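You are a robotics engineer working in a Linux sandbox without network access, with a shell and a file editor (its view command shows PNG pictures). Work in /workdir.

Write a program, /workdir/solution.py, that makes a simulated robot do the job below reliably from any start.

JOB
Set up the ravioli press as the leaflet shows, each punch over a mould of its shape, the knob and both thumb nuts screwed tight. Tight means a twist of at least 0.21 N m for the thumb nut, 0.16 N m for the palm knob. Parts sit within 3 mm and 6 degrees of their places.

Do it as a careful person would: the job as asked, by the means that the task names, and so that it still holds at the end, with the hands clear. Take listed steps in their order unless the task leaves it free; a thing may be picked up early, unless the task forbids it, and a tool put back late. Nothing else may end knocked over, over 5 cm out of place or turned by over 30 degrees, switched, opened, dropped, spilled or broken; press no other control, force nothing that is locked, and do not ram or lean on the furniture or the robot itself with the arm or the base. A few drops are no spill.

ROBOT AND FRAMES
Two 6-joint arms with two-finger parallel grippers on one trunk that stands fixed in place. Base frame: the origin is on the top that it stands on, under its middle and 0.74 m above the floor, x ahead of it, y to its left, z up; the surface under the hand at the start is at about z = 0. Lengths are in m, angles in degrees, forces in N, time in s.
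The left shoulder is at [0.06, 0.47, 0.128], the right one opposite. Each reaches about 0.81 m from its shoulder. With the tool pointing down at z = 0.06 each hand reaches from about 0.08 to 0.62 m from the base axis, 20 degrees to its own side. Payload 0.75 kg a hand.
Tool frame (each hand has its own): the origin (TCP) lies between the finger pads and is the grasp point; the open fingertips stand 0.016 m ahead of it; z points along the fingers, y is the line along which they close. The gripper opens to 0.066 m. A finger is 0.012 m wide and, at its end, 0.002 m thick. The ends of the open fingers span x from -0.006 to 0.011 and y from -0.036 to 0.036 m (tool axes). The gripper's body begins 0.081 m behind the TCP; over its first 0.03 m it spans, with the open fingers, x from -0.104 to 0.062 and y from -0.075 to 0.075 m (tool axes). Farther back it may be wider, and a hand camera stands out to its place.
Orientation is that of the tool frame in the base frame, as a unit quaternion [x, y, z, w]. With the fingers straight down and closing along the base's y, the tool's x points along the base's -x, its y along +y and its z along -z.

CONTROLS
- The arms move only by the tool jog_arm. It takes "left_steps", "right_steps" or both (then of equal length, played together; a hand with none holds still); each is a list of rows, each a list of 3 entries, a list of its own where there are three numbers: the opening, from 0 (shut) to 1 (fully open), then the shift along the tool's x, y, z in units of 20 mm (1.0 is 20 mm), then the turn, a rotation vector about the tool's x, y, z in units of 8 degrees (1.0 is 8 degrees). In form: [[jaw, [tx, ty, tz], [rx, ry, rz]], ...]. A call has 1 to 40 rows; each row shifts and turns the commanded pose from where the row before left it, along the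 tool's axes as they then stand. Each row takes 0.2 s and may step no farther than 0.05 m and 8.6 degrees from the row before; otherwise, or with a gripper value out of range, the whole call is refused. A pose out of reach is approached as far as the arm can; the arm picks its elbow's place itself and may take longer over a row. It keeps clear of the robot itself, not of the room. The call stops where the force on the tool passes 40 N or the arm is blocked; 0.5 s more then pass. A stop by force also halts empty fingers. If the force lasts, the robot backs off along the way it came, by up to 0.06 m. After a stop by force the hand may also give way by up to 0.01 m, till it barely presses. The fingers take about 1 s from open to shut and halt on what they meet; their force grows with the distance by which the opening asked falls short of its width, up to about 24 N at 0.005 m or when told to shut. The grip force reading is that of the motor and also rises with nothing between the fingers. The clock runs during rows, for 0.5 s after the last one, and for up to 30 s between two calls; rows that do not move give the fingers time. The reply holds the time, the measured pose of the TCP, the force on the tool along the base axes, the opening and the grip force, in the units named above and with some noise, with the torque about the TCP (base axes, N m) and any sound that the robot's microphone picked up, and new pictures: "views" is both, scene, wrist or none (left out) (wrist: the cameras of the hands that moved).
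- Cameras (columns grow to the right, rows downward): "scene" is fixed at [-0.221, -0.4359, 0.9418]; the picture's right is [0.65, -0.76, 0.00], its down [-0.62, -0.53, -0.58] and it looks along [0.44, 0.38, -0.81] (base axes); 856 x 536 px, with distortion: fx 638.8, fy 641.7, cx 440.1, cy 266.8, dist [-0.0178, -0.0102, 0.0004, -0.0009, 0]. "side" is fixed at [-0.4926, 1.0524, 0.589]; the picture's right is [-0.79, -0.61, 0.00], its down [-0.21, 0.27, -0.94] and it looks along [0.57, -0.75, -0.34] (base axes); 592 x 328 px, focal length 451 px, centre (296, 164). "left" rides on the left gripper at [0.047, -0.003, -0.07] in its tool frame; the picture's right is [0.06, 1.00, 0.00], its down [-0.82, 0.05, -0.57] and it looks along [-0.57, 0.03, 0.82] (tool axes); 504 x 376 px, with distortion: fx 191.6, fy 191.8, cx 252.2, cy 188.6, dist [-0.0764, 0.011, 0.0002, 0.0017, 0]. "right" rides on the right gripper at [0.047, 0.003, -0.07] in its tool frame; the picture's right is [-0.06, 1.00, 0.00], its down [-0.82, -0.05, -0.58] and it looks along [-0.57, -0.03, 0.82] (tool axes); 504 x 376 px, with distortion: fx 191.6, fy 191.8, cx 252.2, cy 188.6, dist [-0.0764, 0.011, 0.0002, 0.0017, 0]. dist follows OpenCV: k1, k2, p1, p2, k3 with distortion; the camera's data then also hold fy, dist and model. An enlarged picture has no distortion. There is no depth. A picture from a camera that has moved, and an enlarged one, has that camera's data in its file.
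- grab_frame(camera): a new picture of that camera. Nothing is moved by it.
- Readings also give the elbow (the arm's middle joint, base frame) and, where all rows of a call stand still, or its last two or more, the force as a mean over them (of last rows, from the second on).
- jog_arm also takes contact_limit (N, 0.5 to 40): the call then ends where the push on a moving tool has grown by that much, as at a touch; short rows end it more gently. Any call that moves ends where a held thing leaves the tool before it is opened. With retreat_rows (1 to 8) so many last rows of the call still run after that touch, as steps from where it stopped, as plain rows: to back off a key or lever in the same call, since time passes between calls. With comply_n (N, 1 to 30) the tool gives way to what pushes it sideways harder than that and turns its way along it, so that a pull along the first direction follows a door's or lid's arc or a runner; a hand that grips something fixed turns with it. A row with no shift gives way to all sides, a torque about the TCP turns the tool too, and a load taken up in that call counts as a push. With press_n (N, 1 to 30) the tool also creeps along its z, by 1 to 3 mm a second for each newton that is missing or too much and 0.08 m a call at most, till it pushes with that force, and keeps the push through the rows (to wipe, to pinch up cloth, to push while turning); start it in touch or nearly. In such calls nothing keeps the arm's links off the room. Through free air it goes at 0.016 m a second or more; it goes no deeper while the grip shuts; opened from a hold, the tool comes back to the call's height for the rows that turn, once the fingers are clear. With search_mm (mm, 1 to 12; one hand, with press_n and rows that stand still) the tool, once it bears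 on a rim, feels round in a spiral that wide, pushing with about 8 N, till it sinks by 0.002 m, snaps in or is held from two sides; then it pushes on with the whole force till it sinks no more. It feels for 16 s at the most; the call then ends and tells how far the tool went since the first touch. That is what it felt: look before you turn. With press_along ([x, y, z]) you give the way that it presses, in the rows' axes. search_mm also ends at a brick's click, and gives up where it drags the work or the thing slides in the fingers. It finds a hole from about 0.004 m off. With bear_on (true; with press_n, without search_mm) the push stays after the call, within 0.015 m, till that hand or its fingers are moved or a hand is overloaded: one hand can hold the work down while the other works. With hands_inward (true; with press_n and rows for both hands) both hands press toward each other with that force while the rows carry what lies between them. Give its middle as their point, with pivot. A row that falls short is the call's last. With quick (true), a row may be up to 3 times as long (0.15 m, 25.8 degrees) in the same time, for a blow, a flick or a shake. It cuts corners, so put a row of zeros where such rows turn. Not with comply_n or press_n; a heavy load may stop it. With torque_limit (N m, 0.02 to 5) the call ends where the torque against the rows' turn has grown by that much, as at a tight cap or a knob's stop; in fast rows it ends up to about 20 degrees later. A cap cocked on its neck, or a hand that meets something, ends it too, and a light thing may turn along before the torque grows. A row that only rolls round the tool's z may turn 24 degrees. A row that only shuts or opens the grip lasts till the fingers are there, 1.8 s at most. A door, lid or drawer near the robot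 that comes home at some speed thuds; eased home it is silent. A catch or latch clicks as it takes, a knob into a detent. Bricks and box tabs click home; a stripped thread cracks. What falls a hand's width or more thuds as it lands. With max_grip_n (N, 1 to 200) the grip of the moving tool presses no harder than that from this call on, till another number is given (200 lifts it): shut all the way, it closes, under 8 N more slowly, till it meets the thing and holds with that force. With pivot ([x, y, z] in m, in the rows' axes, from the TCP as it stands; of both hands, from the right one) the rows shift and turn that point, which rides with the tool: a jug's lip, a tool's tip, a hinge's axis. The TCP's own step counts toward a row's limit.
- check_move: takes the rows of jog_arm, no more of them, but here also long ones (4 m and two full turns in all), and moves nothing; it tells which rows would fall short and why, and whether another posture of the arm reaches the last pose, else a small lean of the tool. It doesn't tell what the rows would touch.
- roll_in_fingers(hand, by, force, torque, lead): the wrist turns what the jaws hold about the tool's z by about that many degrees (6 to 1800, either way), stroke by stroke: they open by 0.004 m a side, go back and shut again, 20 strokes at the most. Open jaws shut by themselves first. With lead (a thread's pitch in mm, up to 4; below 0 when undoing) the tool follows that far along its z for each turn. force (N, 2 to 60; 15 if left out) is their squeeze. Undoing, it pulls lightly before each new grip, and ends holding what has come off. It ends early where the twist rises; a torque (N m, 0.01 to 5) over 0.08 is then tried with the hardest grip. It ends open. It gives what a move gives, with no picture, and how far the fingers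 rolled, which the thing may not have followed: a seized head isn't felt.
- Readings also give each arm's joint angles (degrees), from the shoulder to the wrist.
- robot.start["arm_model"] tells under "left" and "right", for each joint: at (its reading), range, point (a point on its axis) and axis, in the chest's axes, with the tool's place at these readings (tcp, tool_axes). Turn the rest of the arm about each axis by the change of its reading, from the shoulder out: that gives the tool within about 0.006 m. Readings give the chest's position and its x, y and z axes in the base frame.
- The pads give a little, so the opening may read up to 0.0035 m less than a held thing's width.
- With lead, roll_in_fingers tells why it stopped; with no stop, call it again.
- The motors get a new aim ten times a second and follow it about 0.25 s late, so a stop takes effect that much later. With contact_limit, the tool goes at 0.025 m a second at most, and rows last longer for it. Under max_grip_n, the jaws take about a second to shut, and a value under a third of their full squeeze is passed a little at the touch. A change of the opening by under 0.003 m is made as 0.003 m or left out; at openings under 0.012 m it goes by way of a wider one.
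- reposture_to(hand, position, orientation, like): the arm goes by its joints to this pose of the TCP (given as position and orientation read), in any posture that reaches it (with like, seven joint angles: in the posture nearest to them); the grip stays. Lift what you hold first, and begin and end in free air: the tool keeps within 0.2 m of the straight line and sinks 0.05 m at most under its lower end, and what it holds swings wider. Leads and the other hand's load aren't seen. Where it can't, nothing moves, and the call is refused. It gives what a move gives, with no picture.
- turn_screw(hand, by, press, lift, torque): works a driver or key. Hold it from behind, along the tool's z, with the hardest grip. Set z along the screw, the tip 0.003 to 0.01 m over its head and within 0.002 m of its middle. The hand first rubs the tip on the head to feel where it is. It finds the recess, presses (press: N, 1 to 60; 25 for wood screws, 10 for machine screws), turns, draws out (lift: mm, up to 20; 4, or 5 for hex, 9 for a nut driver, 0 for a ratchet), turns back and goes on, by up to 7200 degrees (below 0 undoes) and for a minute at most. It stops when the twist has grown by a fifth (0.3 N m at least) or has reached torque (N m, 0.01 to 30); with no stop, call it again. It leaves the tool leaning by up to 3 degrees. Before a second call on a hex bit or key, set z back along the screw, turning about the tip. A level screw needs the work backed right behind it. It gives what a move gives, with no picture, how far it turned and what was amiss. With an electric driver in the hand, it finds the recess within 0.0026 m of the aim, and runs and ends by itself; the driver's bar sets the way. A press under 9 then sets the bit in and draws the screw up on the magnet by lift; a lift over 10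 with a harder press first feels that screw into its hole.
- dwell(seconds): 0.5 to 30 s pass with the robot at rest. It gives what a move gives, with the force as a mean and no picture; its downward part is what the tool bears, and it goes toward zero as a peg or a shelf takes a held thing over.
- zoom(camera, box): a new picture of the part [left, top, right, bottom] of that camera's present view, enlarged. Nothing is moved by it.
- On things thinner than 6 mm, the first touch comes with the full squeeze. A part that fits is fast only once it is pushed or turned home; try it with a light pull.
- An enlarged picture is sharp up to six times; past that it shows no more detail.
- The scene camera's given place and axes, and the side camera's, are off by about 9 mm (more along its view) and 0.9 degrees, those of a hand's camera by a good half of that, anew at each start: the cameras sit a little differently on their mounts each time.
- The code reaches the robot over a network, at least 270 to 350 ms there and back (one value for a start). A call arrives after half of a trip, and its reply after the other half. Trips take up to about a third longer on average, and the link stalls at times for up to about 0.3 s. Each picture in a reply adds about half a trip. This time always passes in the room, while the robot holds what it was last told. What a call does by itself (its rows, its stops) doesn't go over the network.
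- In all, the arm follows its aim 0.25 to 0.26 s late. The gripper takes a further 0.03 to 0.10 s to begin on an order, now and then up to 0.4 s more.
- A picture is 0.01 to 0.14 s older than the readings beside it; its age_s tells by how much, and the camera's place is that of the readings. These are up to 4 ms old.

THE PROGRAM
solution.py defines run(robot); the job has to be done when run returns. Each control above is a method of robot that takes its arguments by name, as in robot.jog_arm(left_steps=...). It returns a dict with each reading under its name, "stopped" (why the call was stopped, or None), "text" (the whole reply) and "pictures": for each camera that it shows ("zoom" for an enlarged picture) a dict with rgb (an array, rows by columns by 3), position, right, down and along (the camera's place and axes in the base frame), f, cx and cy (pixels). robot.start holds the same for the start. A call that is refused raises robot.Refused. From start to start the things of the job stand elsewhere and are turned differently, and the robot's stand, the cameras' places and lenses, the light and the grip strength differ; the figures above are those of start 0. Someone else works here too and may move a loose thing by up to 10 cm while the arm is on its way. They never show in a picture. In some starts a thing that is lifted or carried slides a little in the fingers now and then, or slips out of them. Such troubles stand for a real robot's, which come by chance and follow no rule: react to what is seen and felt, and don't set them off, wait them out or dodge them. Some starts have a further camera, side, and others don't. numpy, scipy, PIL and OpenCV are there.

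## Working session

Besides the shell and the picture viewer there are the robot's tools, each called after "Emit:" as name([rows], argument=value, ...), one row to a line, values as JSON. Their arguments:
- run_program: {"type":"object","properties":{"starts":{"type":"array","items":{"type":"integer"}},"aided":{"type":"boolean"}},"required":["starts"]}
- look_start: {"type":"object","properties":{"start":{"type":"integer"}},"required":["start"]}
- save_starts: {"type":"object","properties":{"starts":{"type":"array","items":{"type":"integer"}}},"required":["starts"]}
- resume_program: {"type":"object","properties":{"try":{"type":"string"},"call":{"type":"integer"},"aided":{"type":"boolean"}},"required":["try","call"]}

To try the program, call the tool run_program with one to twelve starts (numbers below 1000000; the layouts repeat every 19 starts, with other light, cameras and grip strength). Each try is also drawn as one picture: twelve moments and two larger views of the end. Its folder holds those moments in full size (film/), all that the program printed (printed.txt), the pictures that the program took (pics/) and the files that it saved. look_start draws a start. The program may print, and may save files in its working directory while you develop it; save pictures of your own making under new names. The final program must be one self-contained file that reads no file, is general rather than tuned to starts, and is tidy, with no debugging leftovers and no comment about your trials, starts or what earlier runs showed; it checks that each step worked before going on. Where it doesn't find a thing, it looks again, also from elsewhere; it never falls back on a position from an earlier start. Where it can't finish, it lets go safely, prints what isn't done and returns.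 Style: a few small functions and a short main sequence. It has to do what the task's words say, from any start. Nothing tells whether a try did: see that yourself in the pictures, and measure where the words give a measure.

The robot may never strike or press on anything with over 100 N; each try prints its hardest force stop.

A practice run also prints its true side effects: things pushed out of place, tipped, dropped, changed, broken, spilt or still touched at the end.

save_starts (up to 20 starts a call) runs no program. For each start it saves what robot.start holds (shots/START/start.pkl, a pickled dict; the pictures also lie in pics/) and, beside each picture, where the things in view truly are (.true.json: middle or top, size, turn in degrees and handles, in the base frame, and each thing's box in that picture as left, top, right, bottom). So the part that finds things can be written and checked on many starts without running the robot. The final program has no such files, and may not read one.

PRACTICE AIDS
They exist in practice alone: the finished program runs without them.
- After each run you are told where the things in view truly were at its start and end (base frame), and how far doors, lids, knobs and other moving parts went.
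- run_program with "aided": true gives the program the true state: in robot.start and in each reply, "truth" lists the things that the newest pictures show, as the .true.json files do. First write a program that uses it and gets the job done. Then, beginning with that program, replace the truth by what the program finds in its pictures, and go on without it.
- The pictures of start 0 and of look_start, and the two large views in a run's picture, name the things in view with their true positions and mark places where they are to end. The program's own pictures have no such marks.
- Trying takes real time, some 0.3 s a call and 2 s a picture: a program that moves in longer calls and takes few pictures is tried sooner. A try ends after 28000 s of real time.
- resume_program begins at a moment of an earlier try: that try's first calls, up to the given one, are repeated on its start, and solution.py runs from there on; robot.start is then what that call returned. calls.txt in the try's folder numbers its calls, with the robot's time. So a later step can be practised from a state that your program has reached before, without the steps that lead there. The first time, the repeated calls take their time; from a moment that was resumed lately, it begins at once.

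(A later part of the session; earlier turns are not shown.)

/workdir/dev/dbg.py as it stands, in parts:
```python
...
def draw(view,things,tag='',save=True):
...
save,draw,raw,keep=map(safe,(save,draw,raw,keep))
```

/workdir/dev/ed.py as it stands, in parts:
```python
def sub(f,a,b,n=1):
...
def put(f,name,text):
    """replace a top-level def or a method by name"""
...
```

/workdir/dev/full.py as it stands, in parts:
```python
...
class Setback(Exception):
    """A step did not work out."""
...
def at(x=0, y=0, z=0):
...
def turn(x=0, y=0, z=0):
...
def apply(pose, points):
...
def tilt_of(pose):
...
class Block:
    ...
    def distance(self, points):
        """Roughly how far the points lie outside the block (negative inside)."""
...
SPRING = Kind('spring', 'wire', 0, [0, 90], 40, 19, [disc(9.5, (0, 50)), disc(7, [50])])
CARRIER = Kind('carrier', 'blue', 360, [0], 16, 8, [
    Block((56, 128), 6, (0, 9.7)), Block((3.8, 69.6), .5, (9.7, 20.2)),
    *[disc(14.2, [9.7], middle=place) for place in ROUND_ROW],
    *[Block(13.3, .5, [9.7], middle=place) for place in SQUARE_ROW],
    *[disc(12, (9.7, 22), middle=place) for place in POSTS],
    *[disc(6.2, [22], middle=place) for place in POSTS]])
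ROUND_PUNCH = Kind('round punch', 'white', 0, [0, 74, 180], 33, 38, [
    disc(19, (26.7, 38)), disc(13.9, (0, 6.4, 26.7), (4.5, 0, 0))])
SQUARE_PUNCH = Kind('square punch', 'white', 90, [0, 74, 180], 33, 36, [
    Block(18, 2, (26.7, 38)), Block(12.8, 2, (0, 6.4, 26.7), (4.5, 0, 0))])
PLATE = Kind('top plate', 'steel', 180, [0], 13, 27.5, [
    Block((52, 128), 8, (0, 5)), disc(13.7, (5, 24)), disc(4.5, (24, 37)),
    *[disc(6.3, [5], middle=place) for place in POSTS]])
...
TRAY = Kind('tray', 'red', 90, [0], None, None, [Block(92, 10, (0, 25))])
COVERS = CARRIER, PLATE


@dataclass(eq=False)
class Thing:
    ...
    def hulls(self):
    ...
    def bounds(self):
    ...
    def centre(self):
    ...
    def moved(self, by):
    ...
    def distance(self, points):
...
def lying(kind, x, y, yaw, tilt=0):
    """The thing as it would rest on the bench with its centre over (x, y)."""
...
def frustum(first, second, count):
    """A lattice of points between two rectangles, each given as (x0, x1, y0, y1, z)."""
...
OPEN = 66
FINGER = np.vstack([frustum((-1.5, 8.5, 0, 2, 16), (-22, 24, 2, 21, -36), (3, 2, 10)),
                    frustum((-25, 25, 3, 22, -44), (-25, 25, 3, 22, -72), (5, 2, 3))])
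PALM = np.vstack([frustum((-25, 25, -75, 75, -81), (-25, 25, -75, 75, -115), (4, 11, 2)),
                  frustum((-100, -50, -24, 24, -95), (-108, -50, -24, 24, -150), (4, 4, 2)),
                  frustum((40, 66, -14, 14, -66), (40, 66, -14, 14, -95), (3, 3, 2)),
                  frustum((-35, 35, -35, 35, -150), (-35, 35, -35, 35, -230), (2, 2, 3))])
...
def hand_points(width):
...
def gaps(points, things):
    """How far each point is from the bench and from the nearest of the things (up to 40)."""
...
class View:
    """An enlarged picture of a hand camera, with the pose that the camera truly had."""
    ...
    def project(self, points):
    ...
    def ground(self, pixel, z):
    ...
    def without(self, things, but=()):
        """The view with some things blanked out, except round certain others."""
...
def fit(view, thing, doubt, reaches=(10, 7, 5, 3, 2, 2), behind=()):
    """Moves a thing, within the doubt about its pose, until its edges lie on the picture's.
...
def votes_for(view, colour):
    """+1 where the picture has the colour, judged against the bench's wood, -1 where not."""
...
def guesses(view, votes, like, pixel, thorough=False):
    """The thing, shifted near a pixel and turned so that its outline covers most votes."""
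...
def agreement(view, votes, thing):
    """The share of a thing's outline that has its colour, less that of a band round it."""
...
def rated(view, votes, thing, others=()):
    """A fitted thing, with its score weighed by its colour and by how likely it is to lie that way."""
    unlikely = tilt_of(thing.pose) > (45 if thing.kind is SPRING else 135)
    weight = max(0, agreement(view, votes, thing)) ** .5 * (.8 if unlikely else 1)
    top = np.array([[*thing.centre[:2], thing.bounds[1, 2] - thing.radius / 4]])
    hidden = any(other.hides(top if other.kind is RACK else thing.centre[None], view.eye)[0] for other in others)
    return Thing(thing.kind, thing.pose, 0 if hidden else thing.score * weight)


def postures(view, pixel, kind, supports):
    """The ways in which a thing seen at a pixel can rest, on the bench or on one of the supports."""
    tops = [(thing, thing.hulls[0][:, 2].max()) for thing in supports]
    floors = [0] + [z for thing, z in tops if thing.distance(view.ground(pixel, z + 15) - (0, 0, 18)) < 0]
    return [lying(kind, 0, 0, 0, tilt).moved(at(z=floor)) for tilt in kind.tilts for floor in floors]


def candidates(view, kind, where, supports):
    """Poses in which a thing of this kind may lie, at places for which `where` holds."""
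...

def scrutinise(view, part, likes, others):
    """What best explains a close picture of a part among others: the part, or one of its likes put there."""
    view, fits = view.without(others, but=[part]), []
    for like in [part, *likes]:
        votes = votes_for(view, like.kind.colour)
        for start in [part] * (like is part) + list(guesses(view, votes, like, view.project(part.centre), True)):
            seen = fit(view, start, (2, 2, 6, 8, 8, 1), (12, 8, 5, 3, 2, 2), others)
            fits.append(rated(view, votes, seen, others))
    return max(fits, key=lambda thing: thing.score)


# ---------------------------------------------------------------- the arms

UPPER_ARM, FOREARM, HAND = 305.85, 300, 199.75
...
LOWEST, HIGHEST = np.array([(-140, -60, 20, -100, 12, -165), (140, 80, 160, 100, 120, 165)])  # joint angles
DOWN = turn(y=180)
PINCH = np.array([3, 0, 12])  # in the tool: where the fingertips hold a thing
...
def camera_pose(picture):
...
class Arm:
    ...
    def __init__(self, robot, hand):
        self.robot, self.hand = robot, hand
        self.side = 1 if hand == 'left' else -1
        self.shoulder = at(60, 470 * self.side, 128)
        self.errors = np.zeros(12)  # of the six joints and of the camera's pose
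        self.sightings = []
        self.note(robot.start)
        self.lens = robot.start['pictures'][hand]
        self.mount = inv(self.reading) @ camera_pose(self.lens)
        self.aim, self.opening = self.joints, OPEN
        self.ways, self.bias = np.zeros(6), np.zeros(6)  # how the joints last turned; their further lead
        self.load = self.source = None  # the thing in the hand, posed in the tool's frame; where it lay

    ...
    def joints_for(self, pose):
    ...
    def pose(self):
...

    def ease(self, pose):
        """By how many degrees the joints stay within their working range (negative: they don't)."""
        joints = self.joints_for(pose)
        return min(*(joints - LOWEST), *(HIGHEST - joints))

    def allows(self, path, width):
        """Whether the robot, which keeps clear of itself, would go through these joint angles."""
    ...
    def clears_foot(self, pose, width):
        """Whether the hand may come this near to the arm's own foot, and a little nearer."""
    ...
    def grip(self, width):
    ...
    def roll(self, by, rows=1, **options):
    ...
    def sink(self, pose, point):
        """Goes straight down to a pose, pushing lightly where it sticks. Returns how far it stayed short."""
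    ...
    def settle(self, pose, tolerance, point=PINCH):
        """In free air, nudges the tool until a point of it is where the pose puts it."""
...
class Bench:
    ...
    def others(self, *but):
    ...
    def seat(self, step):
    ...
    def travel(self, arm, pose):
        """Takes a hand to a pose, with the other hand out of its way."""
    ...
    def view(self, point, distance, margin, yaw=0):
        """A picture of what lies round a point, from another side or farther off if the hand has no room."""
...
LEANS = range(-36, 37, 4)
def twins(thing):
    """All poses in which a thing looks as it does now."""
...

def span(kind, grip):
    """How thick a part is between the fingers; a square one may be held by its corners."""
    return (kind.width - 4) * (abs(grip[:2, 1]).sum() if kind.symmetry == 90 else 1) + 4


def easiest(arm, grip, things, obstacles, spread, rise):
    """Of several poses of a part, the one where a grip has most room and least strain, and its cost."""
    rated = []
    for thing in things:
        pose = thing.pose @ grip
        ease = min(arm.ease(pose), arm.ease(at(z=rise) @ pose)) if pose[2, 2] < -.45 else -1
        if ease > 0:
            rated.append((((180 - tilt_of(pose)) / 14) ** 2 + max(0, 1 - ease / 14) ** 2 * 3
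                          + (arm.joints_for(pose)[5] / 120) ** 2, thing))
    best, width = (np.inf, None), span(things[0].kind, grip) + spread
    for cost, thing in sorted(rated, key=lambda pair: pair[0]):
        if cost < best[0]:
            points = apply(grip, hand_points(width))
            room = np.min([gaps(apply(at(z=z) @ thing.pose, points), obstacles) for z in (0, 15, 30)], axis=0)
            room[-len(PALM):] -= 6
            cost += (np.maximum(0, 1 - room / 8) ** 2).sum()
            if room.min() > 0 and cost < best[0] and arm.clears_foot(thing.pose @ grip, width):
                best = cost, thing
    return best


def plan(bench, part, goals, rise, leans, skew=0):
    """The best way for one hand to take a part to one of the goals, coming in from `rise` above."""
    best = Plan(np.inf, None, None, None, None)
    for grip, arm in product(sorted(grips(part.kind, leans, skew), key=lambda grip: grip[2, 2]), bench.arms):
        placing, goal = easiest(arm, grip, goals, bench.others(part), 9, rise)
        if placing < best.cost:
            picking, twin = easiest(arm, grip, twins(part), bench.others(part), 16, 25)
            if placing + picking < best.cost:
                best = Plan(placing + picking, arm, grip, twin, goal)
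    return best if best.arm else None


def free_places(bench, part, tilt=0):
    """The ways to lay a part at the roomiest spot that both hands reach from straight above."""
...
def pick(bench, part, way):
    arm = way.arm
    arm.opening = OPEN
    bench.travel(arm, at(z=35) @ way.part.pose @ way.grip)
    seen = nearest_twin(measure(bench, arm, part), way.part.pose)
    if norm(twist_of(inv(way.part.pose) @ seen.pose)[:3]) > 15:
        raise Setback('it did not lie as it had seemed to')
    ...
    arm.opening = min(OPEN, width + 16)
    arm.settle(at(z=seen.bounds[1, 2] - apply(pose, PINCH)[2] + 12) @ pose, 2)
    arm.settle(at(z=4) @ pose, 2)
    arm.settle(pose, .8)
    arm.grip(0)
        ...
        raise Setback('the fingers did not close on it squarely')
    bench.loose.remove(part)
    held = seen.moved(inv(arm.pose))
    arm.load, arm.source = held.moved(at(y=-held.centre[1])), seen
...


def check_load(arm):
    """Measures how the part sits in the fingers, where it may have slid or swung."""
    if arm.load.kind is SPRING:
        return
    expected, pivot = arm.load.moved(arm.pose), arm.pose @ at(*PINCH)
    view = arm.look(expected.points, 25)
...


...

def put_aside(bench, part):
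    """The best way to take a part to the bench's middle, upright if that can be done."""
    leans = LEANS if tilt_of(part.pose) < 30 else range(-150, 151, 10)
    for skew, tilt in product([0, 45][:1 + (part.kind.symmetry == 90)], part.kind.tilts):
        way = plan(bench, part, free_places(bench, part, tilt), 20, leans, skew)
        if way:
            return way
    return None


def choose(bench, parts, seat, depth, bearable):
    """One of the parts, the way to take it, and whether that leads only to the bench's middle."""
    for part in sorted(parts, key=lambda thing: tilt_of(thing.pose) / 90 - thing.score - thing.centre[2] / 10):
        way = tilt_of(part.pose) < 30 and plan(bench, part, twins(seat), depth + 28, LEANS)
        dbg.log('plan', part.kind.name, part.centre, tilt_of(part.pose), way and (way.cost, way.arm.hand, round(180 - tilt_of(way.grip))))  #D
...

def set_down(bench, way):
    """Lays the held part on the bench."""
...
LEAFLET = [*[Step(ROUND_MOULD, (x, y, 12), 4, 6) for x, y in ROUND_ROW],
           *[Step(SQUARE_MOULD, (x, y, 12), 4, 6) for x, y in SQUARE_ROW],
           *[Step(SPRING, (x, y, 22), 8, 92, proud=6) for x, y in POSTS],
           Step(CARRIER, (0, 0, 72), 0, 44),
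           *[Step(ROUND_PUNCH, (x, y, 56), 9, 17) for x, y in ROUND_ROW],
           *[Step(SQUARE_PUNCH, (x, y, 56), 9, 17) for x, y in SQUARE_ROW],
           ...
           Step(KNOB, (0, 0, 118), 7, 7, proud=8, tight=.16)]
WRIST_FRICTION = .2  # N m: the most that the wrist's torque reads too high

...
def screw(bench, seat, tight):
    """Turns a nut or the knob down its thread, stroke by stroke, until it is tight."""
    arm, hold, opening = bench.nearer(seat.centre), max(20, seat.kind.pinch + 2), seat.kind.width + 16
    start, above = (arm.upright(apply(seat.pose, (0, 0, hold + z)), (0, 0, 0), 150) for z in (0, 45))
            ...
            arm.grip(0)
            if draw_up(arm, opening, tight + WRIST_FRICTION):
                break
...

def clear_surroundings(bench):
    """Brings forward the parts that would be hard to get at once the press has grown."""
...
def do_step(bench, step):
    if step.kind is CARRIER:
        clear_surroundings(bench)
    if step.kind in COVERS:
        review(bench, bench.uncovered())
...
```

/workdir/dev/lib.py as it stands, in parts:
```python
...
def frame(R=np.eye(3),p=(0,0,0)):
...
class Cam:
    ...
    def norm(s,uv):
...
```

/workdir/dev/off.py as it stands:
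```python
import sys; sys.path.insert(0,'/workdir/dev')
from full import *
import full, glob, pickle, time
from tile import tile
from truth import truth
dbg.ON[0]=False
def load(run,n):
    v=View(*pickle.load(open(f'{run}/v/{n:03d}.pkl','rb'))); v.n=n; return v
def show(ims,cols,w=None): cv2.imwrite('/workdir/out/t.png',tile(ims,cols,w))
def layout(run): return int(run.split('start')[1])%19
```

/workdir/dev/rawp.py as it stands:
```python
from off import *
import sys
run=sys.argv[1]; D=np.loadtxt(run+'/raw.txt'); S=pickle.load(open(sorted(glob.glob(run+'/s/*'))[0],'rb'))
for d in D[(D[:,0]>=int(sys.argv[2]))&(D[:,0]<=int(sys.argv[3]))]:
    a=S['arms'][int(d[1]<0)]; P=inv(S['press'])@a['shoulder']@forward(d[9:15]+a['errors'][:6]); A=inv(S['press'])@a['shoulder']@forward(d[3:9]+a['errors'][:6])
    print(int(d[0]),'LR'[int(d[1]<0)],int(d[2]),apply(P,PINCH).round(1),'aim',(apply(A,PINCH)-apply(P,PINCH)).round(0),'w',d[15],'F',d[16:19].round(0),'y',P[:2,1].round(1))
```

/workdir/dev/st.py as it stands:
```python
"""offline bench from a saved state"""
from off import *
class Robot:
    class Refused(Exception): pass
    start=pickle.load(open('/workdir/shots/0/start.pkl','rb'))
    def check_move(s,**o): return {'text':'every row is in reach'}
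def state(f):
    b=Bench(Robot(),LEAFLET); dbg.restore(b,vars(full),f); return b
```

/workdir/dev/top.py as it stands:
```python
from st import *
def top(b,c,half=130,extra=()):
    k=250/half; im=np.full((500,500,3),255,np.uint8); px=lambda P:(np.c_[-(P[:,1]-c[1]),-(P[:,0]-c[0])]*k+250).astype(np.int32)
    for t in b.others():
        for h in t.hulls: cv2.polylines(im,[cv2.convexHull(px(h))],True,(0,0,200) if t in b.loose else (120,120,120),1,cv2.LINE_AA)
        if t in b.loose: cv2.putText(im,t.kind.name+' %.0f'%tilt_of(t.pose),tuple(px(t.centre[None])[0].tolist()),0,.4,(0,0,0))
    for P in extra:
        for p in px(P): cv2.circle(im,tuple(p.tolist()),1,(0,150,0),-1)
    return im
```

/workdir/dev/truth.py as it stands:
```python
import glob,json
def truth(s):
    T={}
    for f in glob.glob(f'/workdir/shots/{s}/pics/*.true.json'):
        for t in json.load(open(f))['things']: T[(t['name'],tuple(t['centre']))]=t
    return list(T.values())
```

Emit:
run_program(starts=[0], aided=true)

```text
start 0: the program ran to its end; ended at 13 s after 4 calls; force stops 0; side effects: none; picture: runs/025_start0/film.png
truly, at the start (base frame, m): round mould middle [0.262, -0.076, 0.01], turned -132.0 degrees; round punch middle [0.477, -0.188, 0.019], turned -117.0 degrees; round mould middle [0.076, -0.264, 0.01], turned -51.0 degrees; round punch middle [0.424, -0.185, 0.016], turned -11.0 degrees; round mould middle [0.16, -0.27, 0.01], turned 100.0 degrees; round punch middle [0.152, -0.368, 0.019], turned -117.0 degrees; square mould middle [0.145, -0.184, 0.01], turned 97.0 degrees; square punch middle [0.495, -0.08, 0.019], turned -165.0 degrees; square mould middle [0.585, -0.318, 0.01], turned -22.0 degrees; square punch middle [0.528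, -0.255, 0.019], turned 3.0 degrees; square mould middle [0.287, -0.392, 0.01], turned 119.0 degrees; square punch middle [0.352, -0.264, 0.019], turned 42.0 degrees; punch carrier middle [0.194, 0.277, 0.011], turned -168.0 degrees; top plate middle [0.514, 0.37, 0.019], turned 88.0 degrees; coil spring middle [0.48, 0.166, 0.025], turned 175.0 degrees; coil spring middle [0.187, -0.031, 0.025], turned 147.0 degrees
truly, at the end (base frame, m): round mould middle [0.262, -0.076, 0.01], turned -132.0 degrees; round punch middle [0.477, -0.188, 0.019], turned -117.0 degrees; round mould middle [0.076, -0.264, 0.01], turned -51.0 degrees; round punch middle [0.424, -0.185, 0.016], turned -11.0 degrees; round mould middle [0.16, -0.27, 0.01], turned 100.0 degrees; round punch middle [0.152, -0.368, 0.019], turned -117.0 degrees; square mould middle [0.145, -0.184, 0.01], turned 97.0 degrees; square punch middle [0.495, -0.08, 0.019], turned -165.0 degrees; square mould middle [0.585, -0.318, 0.01], turned -22.0 degrees; square punch middle [0.528, -0.255, 0.019], turned 3.0 degrees; square mould middle [0.287, -0.392, 0.01], turned 119.0 degrees; square punch middle [0.352, -0.264, 0.019], turned 42.0 degrees; punch carrier middle [0.194, 0.277, 0.011], turned -168.0 degrees; top plate middle [0.514, 0.37, 0.019], turned 88.0 degrees; coil spring middle [0.48, 0.166, 0.025], turned 175.0 degrees; coil spring middle [0.187, -0.031, 0.025], turned 147.0 degrees
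[  27.62   14.01  129.17 -167.37  101.11  168.98]
[  27.62   14.01  129.17 -167.37  101.11 -101.02]
```

```bash
cd /workdir/dev; cat > x.py <<'E'
from off import *
ims=[]
for yaw in (0,90):
    z,P,w=pickle.load(open(f'../runs/025_start0/fing{yaw}.pkl','rb')); v=View(z,camera_pose(z),[])
    im=(255*(z['rgb'][:,:,::-1]/255)**.6).astype(np.uint8).copy(); print(z['f']/norm(P[:3,3]-v.eye),'px/mm',im.shape)
    for p in v.project(apply(P,hand_points(w))): cv2.circle(im,tuple(p.astype(int).tolist()),2,(0,255,0),-1)
    ims.append(im)
show(ims,2)
E
python x.py
```

```text
3.5080588811756033 px/mm (537, 856, 3)
3.493064260546538 px/mm (537, 856, 3)
```

View /workdir/out/t.png

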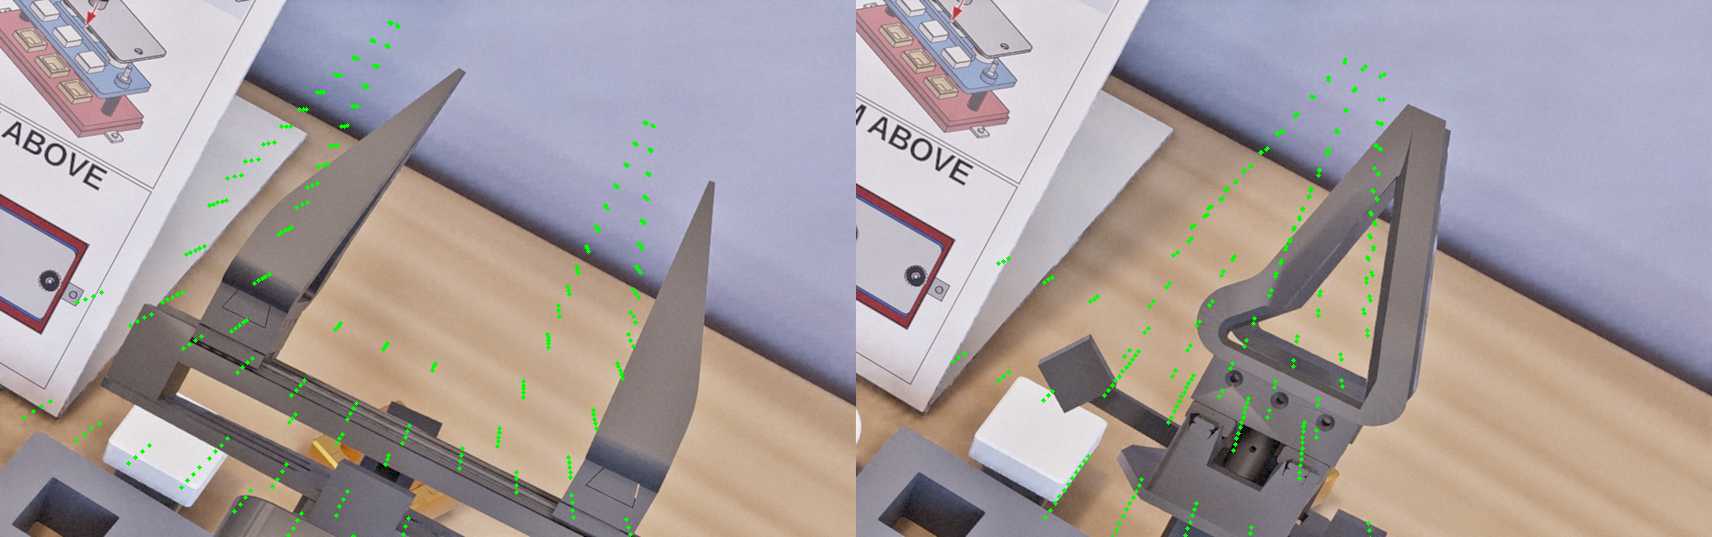

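```bash
cd /workdir/dev; python sm.py ../runs/024_start151 828 835 'NEW' | cut -c1-170; python rawp.py ../runs/024_start151 829 836;  python sm.py ../runs/024_start143 350 366 'NEW|SAVED' | cut -c1-200; awk '$1>=357 && $1<=400' ../runs/024_start143/raw.txt | awk '{printf "%d %d n%d aim",$1,$2,$3; for(i=4;i<=9;i++)printf " %.0f",$i; printf " j"; for(i=10;i<=15;i++)printf " %.0f",$i; print ""}';  python sm.py ../runs/024_start147 870 1215 'NEW|settle' | grep -E 'STROKE|DRAW' | awk '{if($2=="STROKE") printf "\n%s %s %s %s:",$1,$3,$4,$5; else printf " %s",$5}'
```

```text
828 settle 2 [0.2 -0.3 0.1] [-0.5 -0.5 -0.2] [-0.1 0.4 -0.3 0.2 0.3 0.0] [1.0 1.0]
832 STROKE False 152.24 0.12 28.50 [382.6 109.9 118.1]
834 !! jog_arm stopped in row 8 (left hand): the force on the tool passed its limit at 64 N (the readings are from after the stop); the commanded pose is now the measured
834 SETBACK thumb nut stopped in row 8 (left hand): the force on the tool passed its limit at 64 N (the readings are from after the stop); the command
830 L 2 [  0.6 109.5 107. ] aim [-1.  1. -6.] w 28.5 F [-2.  2.  3.] y [-1.  -0.2]
831 L 60 [  0.6 116.8 106.4] aim [ 1. -4. -5.] w 28.5 F [-2.  2.  2.] y [ 1.  -0.1]
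832 L 60 [  3.4 112.2 106.2] aim [-2.  0. -5.] w 28.5 F [ 1. -2.  4.] y [-0.3 -1. ]
833 L 2 [  1.4 108.7 106.3] aim [ 0.  4. -5.] w 44.1 F [-2. -0.  4.] y [-0.3 -1. ]
834 L 13 [  4.  142.4 107.6] aim [ -4. -32.  -6.] w 44.5 F [-3.  2.  0.] y [0.9 0.4]
835 L 2 [  3.3 143.6 104.6] aim [ 1. -1.  3.] w 53.6 F [ 6. -7.  3.] y [0.9 0.4]
836 L 7 [  2.4 146.1 119.1] aim [ 2. -3. 17.] w 53.6 F [-1.  0. -7.] y [0.9 0.4]
350 SEAT 71 square mould 0.88 [0.0 0.0 0.0 -0.7 -1.0 -0.1] 0.91
350 plan square mould [58.6 -256.2 21.2] 87.55 False
352 relay [190.0 70.0 10.0] 0.00 21.61 left 40.00
358 travel left 900 165.00 0.00 [55.3 -248.3 66.5] [-95.5 70.8 24.2 30.4 48.0 -48.4]
359 !! jog_arm stopped in row 27 (left hand): the arm was blocked (forearm on the robot's body); the commanded pose is now the measured one | left hand out of reach, approached as far as the arm can: 
359 SETBACK square mould stopped in row 27 (left hand): the arm was blocked (forearm on the robot's body); the commanded pose is now the measured one
364 travel left 900 170.90 0.00 [362.0 111.0 110.9 ] [-49.1 35.2 67.5 -1.2 78.8 -94.7]
365 !! jog_arm stopped in row 3 (left hand): the arm was blocked (forearm on the robot's body); the commanded pose is now the measured one | left joints allow a turn about the tool's z of: [210.0, -13
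365 SETBACK square mould stopped in row 3 (left hand): the arm was blocked (forearm on the robot's body); the commanded pose is now the measured one
359 1 n34 aim -96 71 25 30 48 -48 j -95 71 17 28 54 -44
365 1 n32 aim -49 36 68 -1 79 -95 j -95 71 17 28 54 -44
368 1 n26 aim -50 39 63 -1 81 -35 j -95 71 17 27 56 -43
373 1 n31 aim -49 34 70 -1 78 -119 j -95 71 17 26 59 -39
377 1 n29 aim -49 37 66 -1 80 -71 j -95 71 17 25 61 -40
381 1 n29 aim -49 36 67 -1 79 -83 j -95 70 17 25 60 -40
384 1 n27 aim -49 38 64 -1 80 -47 j -95 71 16 25 60 -40
389 1 n31 aim -49 35 69 -1 78 -107 j -49 34 69 -2 78 -106
392 1 n20 aim -52 39 61 -1 81 31 j -51 39 62 -2 81 31
395 1 n12 aim -50 37 63 -1 81 -37 j -49 39 63 -2 80 -36
398 1 n12 aim -48 56 33 -1 93 -107 j -48 56 33 -2 92 -106

872 False 147.58 0.08:
880 False 147.89 0.11:
888 False 147.38 0.07:
896 False 147.68 0.02:
904 False 147.50 0.08:
910 False 147.54 0.03:
916 False 147.27 0.03:
921 True -99.22 -0.30: 0.37 0.33 0.30 0.25 0.27 0.20 0.17 0.13 0.10 0.14
939 True -150.38 -0.20: 0.33 0.33 0.28 0.27 0.25 0.22 0.19 0.17 0.14 0.17
959 True -150.78 -0.23: 0.40 0.35 0.32 0.28 0.28 0.23 0.21 0.20 0.17 0.14
978 True -150.76 -0.18: 0.35 0.36 0.29 0.31 0.19 0.24 0.20 0.15 0.10 0.10
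996 True -150.71 -0.19: 0.35 0.38 0.37 0.30 0.26 0.29 0.21 0.14 0.10 0.12
1016 True -150.89 -0.19: 0.32 0.36 0.33 0.25 0.26 0.20 0.23 0.18 0.13 0.07
1034 True -150.85 -0.15: 0.40 0.35 0.31 0.33 0.29 0.25 0.23 0.24 0.14 0.09
1052 True -150.67 -0.14: 0.34 0.37 0.31 0.30 0.31 0.26 0.20 0.21 0.14 0.14
1070 True -151.33 -0.12: 0.34 0.35 0.31 0.30 0.25 0.28 0.21 0.16 0.15 0.06
1088 True -150.80 -0.15: 0.34 0.35 0.34 0.28 0.31 0.25 0.25 0.22 0.19 0.11
1106 True -150.48 -0.11: 0.34 0.32 0.33 0.31 0.29 0.28 0.21 0.20 0.13 0.14
1190 True -150.64 -0.14: 0.39 0.35 0.35 0.33 0.30 0.28 0.23 0.17 0.14 0.10
1208 True -150.61 -0.13: 0.46
```

```bash
cd /workdir; grep -E 'found|SEARCH' runs/024_start143/log.txt | head -8 | sed 's/  */ /g' | grep -oE '^\[[0-9]+|SEARCH.*|found [0-9]+|square mould [^;]*;' | tr '\n' ' ' | sed 's/ \[\([0-9]*\) \([fS]\)/\n\1 \2/g'; echo; for r in 024_start143 024_start145 024_start146 024_start151 023_start114 023_start117 023_start131; do grep -E 'STROKE|DRAW' runs/$r/log.txt | awk '{if($3=="STROKE"){ if($4=="True") printf " | %s:",$5; else printf " f%s",$6} else printf " %s",$6}'; echo; done | sed 's/0\././g'
```

```text
[100 found 15 square mould [263. 123. 10.] t0 0.84; square mould [ 144. -117. 10.] t1 0.76; square mould [ 54. -247. 10.] t1 0.64;
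244 found 42 square mould [263. 123. 10.] t0 0.81; square mould [ 144. -117. 10.] t0 0.75; square mould [ 59. -256. 21.] t88 0.62;
478 SEARCH 95 square mould [ 54. -248. 10.] t1 0.52; square mould [ 54. -248. 9.] t1 0.71;
478 found 79 square mould [ 145. -117. 10.] t1 0.67; square mould [ 54. -248. 9.] t1 0.71; 
 f.07 f.10 f.08 f.04 f.09 f.08 f.09 | -93.42: .38 .44 f.03 f.02 f.03 f.07 f.05 f.04 f.05 | -97.81: .17 .26 .28 .36 .40 .39 .44 f-.01 f.08 f.05 f.04 f.10 f.05 f.08 f.07 | -98.11: .24 .27 .29 .31 .31 .36 .39
 f.05 f.04 | 146.47: .07 .09 .06 .06 .10 .06 .06 .04 .06 .06 f.01 f.04 f.09 f.01 | -112.51: .10 .22 .26 .36 .45 f.06 f.07 f.03 f.04 f.04 f.04 f.07 | -98.43: .25 .27 .21 .03 .22 .30 .44 f.14 f.11 f.12 f.07 f.15 f.12 f.17 | -72.16: .27 .32 .36 .42
 f.04 f.04 f.08 f.06 f.11 f.03 f.05 | -89.42: .19 .40 .38 .40 .48 f.03 f.09 f.10 f.05 f.04 f.03 f.07 | -109.45: .20 .08 .15 .26 .30 .41 f.12 f.10 f.11 f.10 f.07 | -29.53: .14 .14 .15 .17 .15 .19 .10 .13 .13 .11 | -18.68: .06 .12 .09 .10 .13 .12 .09 .11 .08 .10 f.13 | -81.83: .27 .28 .31 .33 .37
 f.05 f.07 f.07 f.06 f.04 f.06 f.01 | -84.49: .36 .37 .43 f.12 | -98.95: .07 .06 -.02 .05 .04 .05 .07 .04 .11 .04 | -111.26: .06 .07 .05 .08 .08 .06 .03 .04 .06 .04 | -123.49: .05 .03 .06 .04 .06 .07 .05 .07 .05 .05 f.16 f.04 f.03 f.18 | 3.95: .07 .07 .03 .05 .04 .03 .06 .09 .02 .02 | 15.41: .11 .21 .25 .32 .30 .44 f.12 f.11 f.17 f.05 | -37.76: .12 .12 .14 .14 .15 .09 .10 .13 .13 .13 f.10 f.12 | -34.36: .08 .14 .12 .12 .14 .16 .15 .11 .15 .09 | -45.38: .20 .29 .32 .32 .37
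 f.04 f.07 f.05 f.07 f.05 f.06 f.03 | -86.33: .32 .35 .43 f.05 f.06 f.03 f.05 f.06 f.07 f.06 | -93.35: .24 .21 .23 .31 .34 .38 .43 f.12 f.07 f.11 f.10 f.13 f.13 f.10 | -76.06: .26 .23 .31 .32 .31 .39
 f.04 f.04 f.05 f.07 f.05 f.08 f.01 | -99.29: .37 .27 .38 .34 .28 .32 .38 .43 f.04 f.02 f.06 f.06 f.09 f.06 f.08 | -97.68: .20 .25 .21 .36 .40 .42 f.04 f.07 f.05 f.05 f.08 f.04 f.08 | -94.41: .29 .26 .29 .34 .31 .34 .35 .43
 f.04 f.08 f.05 f.04 f.05 f.04 f.09 | -72.43: .30 .30 .26 .23 .18 .13 .19 .30 .33 .36 | -147.83: .31 .32 .25 .23 .24 .12 .19 .24 .31 .40 | -147.10: .32 .31 .26 .24 .19 .11 .17 .24 .33 .38 | -147.64: .29 .34 .30 .28 .23 .19 .10 .25 .26 .41 f.06 f.04 f.03 f.04 f.07 f.07 f.08 | -101.20: .29 .27 .20 .19 .17 .22 .34 .32 .41 f.10 f.10 f.15 f.10 f.06 f.09 f.11 | -73.96: .29 .34 .34 .35 .36
```

```bash
cd /workdir/dev; cat > x.py <<'E'
from top import *
ims=[]
for run,st,k,ns in (('145',710,10,(119,120,121)),('144',905,9,(146,147,148))):
    b=state(f'../runs/024_start{run}/s/{st}.pkl'); step=LEAFLET[k]; seat=b.built.pop(step)
    for n in ns:
        v=load(f'../runs/024_start{run}',n)
        like=Thing(ROUND_PUNCH,at(z=92)@turn(y=45)@at(z=-19))
        s=scrutinise(v,seat.moved(at(z=17)),[like],b.others())
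        print(n,round(s.score,2),tilt_of(s.pose).round(1),apply(inv(seat.pose)@s.pose,(0,0,19)),apply(inv(seat.pose)@s.pose,(0,0,0)),s.bounds[:,2])
        ims.append(dbg.draw(v,[s],save=False))
show(ims,3,400)
E
python x.py
```

```text
119 0.38 43.6 [ 1.31  3.18 35.84] [-1.9  -9.52 22.07] [ 71.59 118.7 ]
120 0.41 42.2 [ 0.35  2.9  35.86] [-3.76 -9.18 21.79] [ 71.47 118.7 ]
121 0.41 43.0 [ 1.16  2.93 35.63] [-2.04 -9.61 21.73] [ 71.33 118.47]
146 0.73 43.0 [-3.1  -3.1  35.46] [ 5.62  6.48 21.57] [ 71.16 118.31]
147 0.61 43.2 [-2.98 -2.19 35.18] [ 5.7   7.5  21.33] [ 70.9  118.03]
148 0.63 42.0 [-3.42 -3.27 35.56] [ 5.44  5.86 21.45] [ 71.15 118.39]
```

View /workdir/out/t.png

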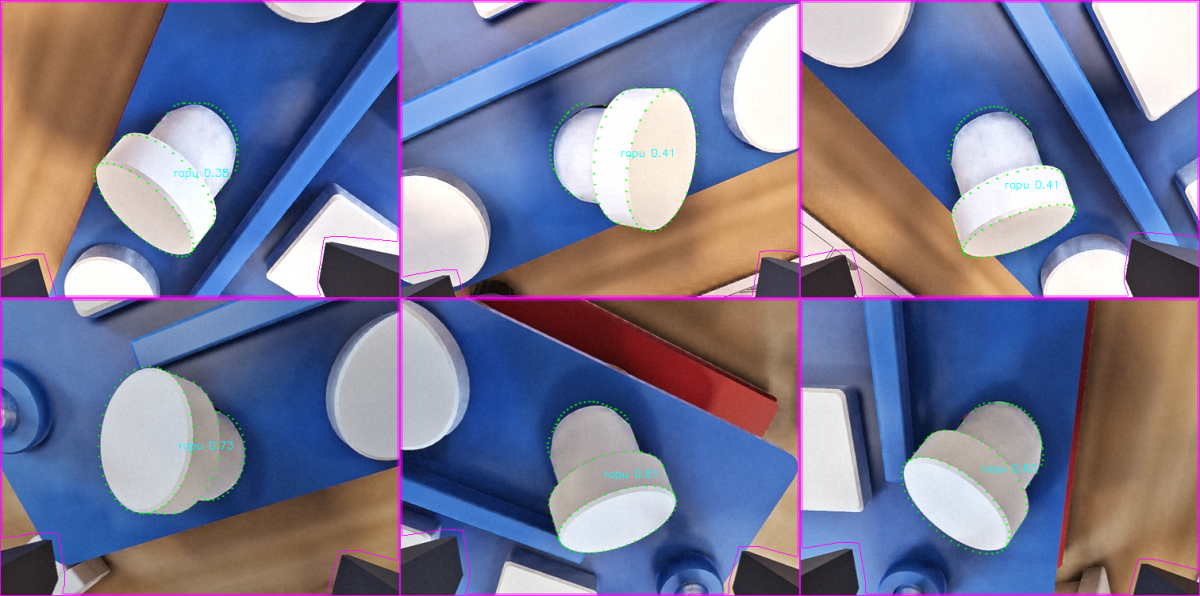

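```bash
cd /workdir/dev; cat > x.py <<'E'
from top import *
ims=[]
for run,st,k,ns in (('145',710,10,(119,120,121)),('144',905,9,(147,))):
    b=state(f'../runs/024_start{run}/s/{st}.pkl'); step=LEAFLET[k]; seat=b.built.pop(step)
    for n in ns:
        v=load(f'../runs/024_start{run}',n)
        like=Thing(ROUND_PUNCH,at(z=92)@turn(y=45)@at(z=-19))
        s=scrutinise(v,seat.moved(at(z=17)),[like],b.others())
        s2=scrutinise(v,s,[],b.others()); w=v.without(b.others(),but=[s]); vo=votes_for(w,'white')
        print(n,s.score,s2.score,fit(w,s,(1,)*6,(2,2),b.others()).score,agreement(w,vo,s))
        ims.append(cv2.cvtColor(((vo+1)*127).astype(np.uint8),cv2.COLOR_GRAY2BGR))
show(ims,4,300)
E
python x.py
```

```text
119 0.3834361842509066 0.6744909517226682 0.37755102040816324 0.89534825
120 0.4050956918643071 0.5588362409222511 0.3894736842105263 0.9058757
121 0.40623007510837755 0.5595504788942235 0.41237113402061853 0.88668966
147 0.6110067155626085 0.6449774075299501 0.65625 0.9636182
```

View /workdir/out/t.png

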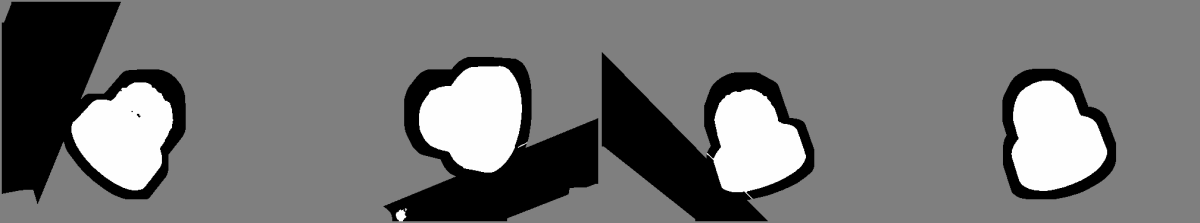

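```bash
cd /workdir/dev; R=../runs/024_start149; python sm.py $R 325 346 'NEW|settle|found|travel|SAVED' | cut -c1-110;  python sm.py $R 810 829 'NEW|settle|found|travel|SAVED' | cut -c1-110; python sm.py $R 860 943 'NEW|settle|found|travel|SAVED|SEAT' | cut -c1-130;  python sm.py $R 1040 1208 'NEW|settle|found|travel|SAVED|SEAT|drift|SEARCH' | cut -c1-100 | awk '/sink/{printf "s%s/%s ",$3,$4; next}{print}'
```

```text
325 SEAT 79 round mould 0.90 [-0.5 0.2 -0.0 1.1 0.4 -0.5 ] 0.91
333 plan round mould [159.0 -268.3 7.7] 0.91 ((13.43), 'right', 20)
336 measure 0.92 80 [0.0 -0.5 0.1] 1.56
340 grip 43.20 [0.4 -0.6 -0.1 0.0 -0.2 0.6]
344 load 81 0.85 [-0.8 6.9 0.0 -1.9 -0.0 -2.4] 43.20
345 drift 82 0.83 [0.1 -0.0 0.1 -0.2 0.1 -0.1]
345 SETBACK round mould it has swung too far in the fingers
810 drift 152 0.86 [0.1 0.0 -0.0 1.0 -0.1 0.7 ]
822 sink 7.70 5.09 [-0.4 0.3 13.3 ] [-0.5 0.5 0.2] -0.40
823 sink 3.30 8.36 [0.6 0.7 7.1] [0.3 -0.2 -0.4] 2.10
824 sink -1 8.71 [0.4 0.2 -0.1] [0.2 -0.1 -0.1] -4.80
829 SEAT 153 round punch 0.08 [0.0 0.0 0.0 0.9 0.1 0.8] 0.60
829 SETBACK round punch it does not sit in its place
908 SEARCH 174 round punch [488.0 319.0 26.0] t79 0.32; round punch [491.0 316.0 19.0] t1 0.13;
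911 SEARCH 175 round punch [430.0 401.0 26.0] t74 0.23; round punch [432.0 392.0 26.0] t77 0.32;
916 SEARCH 176 round punch [390.0 -208.0 19.0] t0 0.23; round punch [424.0 -227.0 20.0] t74 0.00;
921 SEARCH 177 round punch [498.0 396.0 20.0] t74 0.23; round punch [498.0 398.0 20.0] t74 0.12;
924 SEARCH 178 round punch [464.0 190.0 26.0] t74 0.21; round punch [479.0 191.0 26.0] t74 0.10;
927 SEARCH 179 round punch [406.0 182.0 25.0] t0 0.20; round punch [416.0 196.0 20.0] t74 0.24;
932 SEARCH 180 round punch [492.0 -280.0 19.0] t0 0.20; round punch [486.0 -271.0 20.0] t74 0.15;
937 SEARCH 181 round punch [425.0 300.0 25.0] t0 0.20; round punch [425.0 317.0 20.0] t79 0.32;
937 plan round punch [412.2 -9.6 101.8] 73.87 False
937 relay [160.0 70.0 19.0] 0.00 15.60 right 40.00
943 measure 0.33 182 [4.1 -1.8 -0.1] 74.01
943 SETBACK round punch it was not where it had been
1072 plan round punch [85.2 -344.4 18.9 ] 0.59 ((4.13), 'right', 16)
1078 measure 0.98 211 [-0.3 -0.4 -1.8] 0.84
1083 grip 36.50 [0.0 -0.9 -0.1 0.1 0.8 -0.5]
1088 load 212 0.96 [-0.1 -0.4 0.0 0.6 -0.0 0.9] 36.50
s9.85/8.25 s8.60/18.13 1101 load 214 1.00 [-0.7 -1.3 0.0 0.6 -0.4 8.7] 36.50
1112 !! jog_arm stopped in row 3 (right hand): the force on the tool passed its limit at 40 N (the r
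1112 SETBACK round punch stopped in row 3 (right hand): the force on the tool passed its limit at 40
s22.18/0 s11.18/0 s-0.11/1.83 s-1/2.68 1191 plan round punch [165.2 71.1 19.1] 0.39 ((0.21), 'left', 4)
1195 measure 0.78 234 [-0.4 -0.5 -0.5] 0.11
1202 grip 36.40 [0.1 -0.5 -0.1 -0.1 -0.2 0.1]
1207 load 235 0.70 [0.8 -14.6 0.2 7.4 0.5 -1.1] 36.40
1208 SETBACK round punch it has swung too far in the fingers
```

```bash
cd /workdir && cat > /tmp/e3.py <<'E'
import sys; sys.path.insert(0,'/workdir/dev')
from ed import *
sub(2,"COVERS = CARRIER, PLATE\n","COVERS = CARRIER, PLATE\nPUNCHES = ROUND_PUNCH, SQUARE_PUNCH\n")
sub(2,'''(-22, 24, 2, 21, -36), (3, 2, 10)),
                    frustum((-25, 25, 3, 22, -44), (-25, 25, 3, 22, -72), (5, 2, 3))])''','''(-23, 25, 2, 23, -36), (4, 2, 10)),
                    frustum((-28, 28, 3, 24, -46), (-28, 28, 3, 24, -72), (5, 2, 3))])''')
put(3,'postures','''
def postures(view, pixel, kind, supports):
    """The ways in which a thing seen at a pixel can rest: on the bench, on a support or askew in its hole."""
    tops = [(thing, thing.hulls[0][:, 2].max()) for thing in supports]
    floors = [z for thing, z in tops if thing.distance(view.ground(pixel, z + 15) - (0, 0, 18)) < 0]
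    ways = [*product(kind.tilts, [0, *floors]), *[(43, z - 10.5) for z in floors if kind in PUNCHES]]
    return [lying(kind, 0, 0, 0, tilt).moved(at(z=z)) for tilt, z in ways]
''')
sub(3,"(45 if thing.kind is SPRING else 135)","(135 if thing.kind in PUNCHES else 45)")
put(3,'scrutinise','''
def scrutinise(view, part, likes, others):
    """What best explains a close picture of a part among others: the part, or one of its likes put there."""
    near, fits = view.without(others, but=[part]), []
    for like in [part, *likes]:
        votes = votes_for(near, like.kind.colour)
        for start in [part] * (like is part) + list(guesses(near, votes, like, near.project(part.centre), True)):
            seen = fit(near, start, (2, 2, 6, 8, 8, 1), (12, 8, 5, 3, 2, 2), others)
            fits.append(rated(near, votes, seen, others))
    best = max(fits, key=lambda thing: thing.score)
    return scrutinise(view, best, [], others) if likes else best
''')
put(4,'ease','''
    def ease(self, pose):
        """By how many degrees the joints stay in their working range and the forearm clear of the mast."""
        joints, (x, y, _) = self.joints_for(pose), pose[:3, 3] - HAND * pose[:3, 2]
        return min(*(joints - LOWEST), *(HIGHEST - joints), (x - 100 + max(0, self.side * y)) / 4)
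''')
sub(4,"        self.load = self.source = None  #","        self.misgrips = []  # the poses in which it failed to take something\n        self.load = self.source = None  #")
put(6,'grips','''
def grips(kind, leans=LEANS, skew=0):
    """Grips across a part, as poses of the tool in its frame."""
    yaws = {'carrier': (90, 270), 'top plate': range(0, 180, 15)}.get(kind.name, [0, 180][:1 + (leans[-1] > 45)])
    return [at(z=kind.pinch) @ turn(z=yaw + skew) @ turn(y=lean) @ DOWN @ at(*-PINCH)
            for yaw in yaws for lean in leans]


def end_grips(kind):
    """Grips on both ends of a fallen part."""
    fallen = lying(kind, 0, 0, 0, kind.tilts[1])
    return [inv(fallen.pose) @ at(z=max(7, fallen.centre[2] - 6)) @ turn(z=yaw) @ turn(y=lean) @ DOWN @ at(*-PINCH)
            for yaw in (90, 270) for lean in LEANS]
''')
put(6,'span','''
def span(kind, grip):
    """How thick a part is between the fingers, which may hold it by its ends or corners."""
    if abs(grip[2, 1]) > .7:
        return max(block.levels[-1] for block in kind.blocks) + 2
    return (kind.width - 4) * (abs(grip[:2, 1]).sum() if kind.symmetry == 90 else 1) + 4


def strain(arm, pose, rise):
    """How awkward it is for an arm to come down to a pose."""
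    ease = min(arm.ease(pose), arm.ease(at(z=rise) @ pose)) if pose[2, 2] < -.45 else 0
    if ease <= 0:
        return np.inf
    failures = sum(norm((pose - misgrip) * (40, 40, 40, 1)) < 20 for misgrip in arm.misgrips)
    return (((180 - tilt_of(pose)) / 14) ** 2 + 3 * max(0, 1 - ease / 14) ** 2
            + (arm.joints_for(pose)[5] / 120) ** 2 + 8 * failures)
''')
put(6,'easiest','''
def easiest(arm, grip, things, obstacles, spread, rise):
    """Of several poses of a part, the one where a grip has most room and least strain, and its cost."""
    kind = things[0].kind
    best, width = (np.inf, None), span(kind, grip) + spread
    unusual = 2 * (abs(span(kind, grip) - kind.width) > 1)
    costs = [(strain(arm, thing.pose @ grip, rise) + unusual, thing) for thing in things]
    for cost, thing in sorted(costs, key=lambda pair: pair[0]):
        if cost < best[0]:
            points = apply(grip, hand_points(width))
            room = np.min([gaps(apply(at(z=z) @ thing.pose, points), obstacles) for z in (0, 15, 30)], axis=0)
            room[-len(PALM):] -= 6
            cost += .75 * (np.maximum(0, 1 - room / 8) ** 2).sum()
            if room.min() > 0 and cost < best[0] and arm.clears_foot(thing.pose @ grip, width):
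                best = cost, thing
    return best
''')
sub(6,"def plan(bench, part, goals, rise, leans, skew=0):","def plan(bench, part, holds, goals, rise):")
sub(6,"sorted(grips(part.kind, leans, skew), key=lambda grip: grip[2, 2])","sorted(holds, key=lambda grip: grip[2, 2])")
sub(6,"plan(bench, part, twins(seat), depth + 28, LEANS)","plan(bench, part, grips(part.kind), twins(seat), depth + 28)")
put(6,'put_aside','''
def put_aside(bench, part):
    """The best way to take a part to the bench's middle, upright if that is not too hard."""
    kind, fallen, ways = part.kind, tilt_of(part.pose) > 30, []
    if fallen:
        holds = grips(kind, range(-180, 180, 10)) + end_grips(kind)
    else:
        holds = grips(kind) + grips(kind, skew=45) * (kind.symmetry == 90)
    for tilt in kind.tilts[:1 + fallen]:
        way = plan(bench, part, holds, free_places(bench, part, tilt), 20)
        ways += [way._replace(cost=way.cost + 28 * (tilt > 0))] if way else []
    return min(ways, key=lambda way: way.cost, default=None)
''')
sub(6,"    arm.opening = OPEN\n    bench.travel(arm, at(z=35)","    arm.opening = OPEN\n    arm.misgrips.append(way.part.pose @ way.grip)\n    bench.travel(arm, at(z=35)")
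sub(6,"    bench.loose.remove(part)\n","    arm.misgrips.pop()\n    bench.loose.remove(part)\n")
sub(6,"    arm.settle(at(z=4) @ pose, 2)\n","    if arm.sink(at(z=5) @ pose, PINCH) > 4:\n        raise Setback('something is in the way of the fingers')\n")
sub(6,"        check_load(arm)\n","        if arm.load.kind is not SPRING and tilt_of(goal.pose) < 30:\n            check_load(arm)\n")
sub(6,"    if arm.load.kind is SPRING:\n        return\n","")
sub(6,"tilt_of(thing.pose) / 90 - thing.score - thing.centre[2] / 10","tilt_of(thing.pose) / 90 - thing.score")
put(7,'clear_surroundings','''
def is_shut_off(bench, part):
    """Whether a part beside the press will be hard to get at when its turn comes."""
    later, turn_number = copy(bench), max(n for n, step in enumerate(LEAFLET) if step.kind is part.kind)
    later.built = {step: bench.seat(step) for step in LEAFLET[:turn_number]}
    then, now = put_aside(later, part), put_aside(bench, part)
    dbg.log('ahead', part.kind.name, part.centre, then and then.cost, now and now.cost)  #D
    return now and (not then or then.cost > now.cost + 5)


def make_way(bench, step):
    """Takes away loose parts that lie on the press, or where the carrier would shut them off."""
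    for part in [thing for thing in bench.loose if thing.kind.pinch]:
        gap = bench.press.distance((*part.centre[:2], 15))
        if gap < 0 or step.kind is CARRIER and gap < 70 and is_shut_off(bench, part):
            way = put_aside(bench, part)
            if not way:
                raise Setback(f'no hand can take the {part.kind.name} off the press')
            dbg.log('relay', way.goal.centre, tilt_of(way.goal.pose), way.cost, way.arm.hand, 180 - tilt_of(way.grip), part.kind.name, part.centre, tilt_of(part.pose))  #D
            pick(bench, part, way)
            set_down(bench, way)
''')
sub(7,"    if step.kind is CARRIER:\n        clear_surroundings(bench)\n","    make_way(bench, step)\n")
put(7,'draw_up','''
def draw_up(arm, opening, tight):
    """A short stroke in small steps. Tells whether the twist has passed `tight` beyond doubt."""
    excess = 0
    for _ in range(13):
        arm.roll(2)
        dbg.log('DRAW', arm.joints[5], arm.aim[5], arm.torque, arm.width, arm.pose[:3, 3])  #D
        excess += max(0, arm.torque - WRIST_FRICTION - tight)
        if excess > TORQUE_NOISE:
            break
    arm.grip(opening)
    return excess > TORQUE_NOISE
''')
sub(7,"tight + WRIST_FRICTION)","tight)")
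sub(7,"WRIST_FRICTION = .2  # N m: the most that the wrist's torque reads too high","WRIST_FRICTION, TORQUE_NOISE = .12, .1  # N m: by how much the wrist's torque may read too high")
sub(7,"max(20, seat.kind.pinch + 2)","max(22.5, seat.kind.pinch + 2)")
E
python /tmp/e3.py && python dev/build.py && cd dev && cat > x.py <<'E'
from top import *
ims=[]
for f in ('149/s/1498','148/s/807','148/s/893','144/s/1011'):
    b=state(f'../runs/024_start{f}.pkl'); p=[t for t in b.loose if t.kind is SQUARE_PUNCH][0]; t0=time.time()
    w=put_aside(b,p); print(f,p.centre,w and np.array([w.cost,180-tilt_of(w.grip),tilt_of(w.goal.pose),span(p.kind,w.grip),180-tilt_of(w.part.pose@w.grip)]),time.time()-t0)
# leaning punches: every hole and heading, with all other punches in
b=state('../runs/024_start145/s/710.pkl')
for k in (9,10,11):
    seat=b.built.pop(LEAFLET[k]); out=[]
    for yaw in range(0,360,45):
        p=lying(ROUND_PUNCH,*(seat.centre[:2]+turn(z=yaw)[:2,0]*7),yaw,43).moved(at(z=71.2))
        w=put_aside(b,p); out.append(w and '%.0f/t%.0f/l%.0f'%(w.cost,tilt_of(w.goal.pose),180-tilt_of(w.part.pose@w.grip)))
    b.built[LEAFLET[k]]=seat; print(k,out)
E
python x.py
```

```text
1304 lines
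149/s/1498 [ 472.5  -186.68   19.18] [32.18 74.   74.   40.    1.41] 1.188375473022461
148/s/807 [ 417.17 -170.47   19.16] [33.09 74.16 74.   40.    8.06] 1.3077876567840576
148/s/893 [ 422.85 -184.15   19.05] [33.57 74.04 74.   40.    4.05] 1.289942979812622
144/s/1011 [412.71 -61.88  19.25] [32.27 74.   74.   40.    0.63] 1.4407517910003662
9 ['7/t0/l22', '14/t0/l7', '6/t0/l33', '6/t0/l24', '5/t0/l23', '5/t0/l24', '5/t0/l23', '5/t0/l23']
10 ['12/t0/l20', '7/t0/l16', '5/t0/l24', '6/t0/l24', '5/t0/l23', '5/t0/l24', '5/t0/l24', '6/t0/l24']
11 ['8/t0/l22', '5/t0/l23', '5/t0/l23', '5/t0/l24', '5/t0/l23', '5/t0/l24', '6/t0/l33', '14/t0/l7']
```

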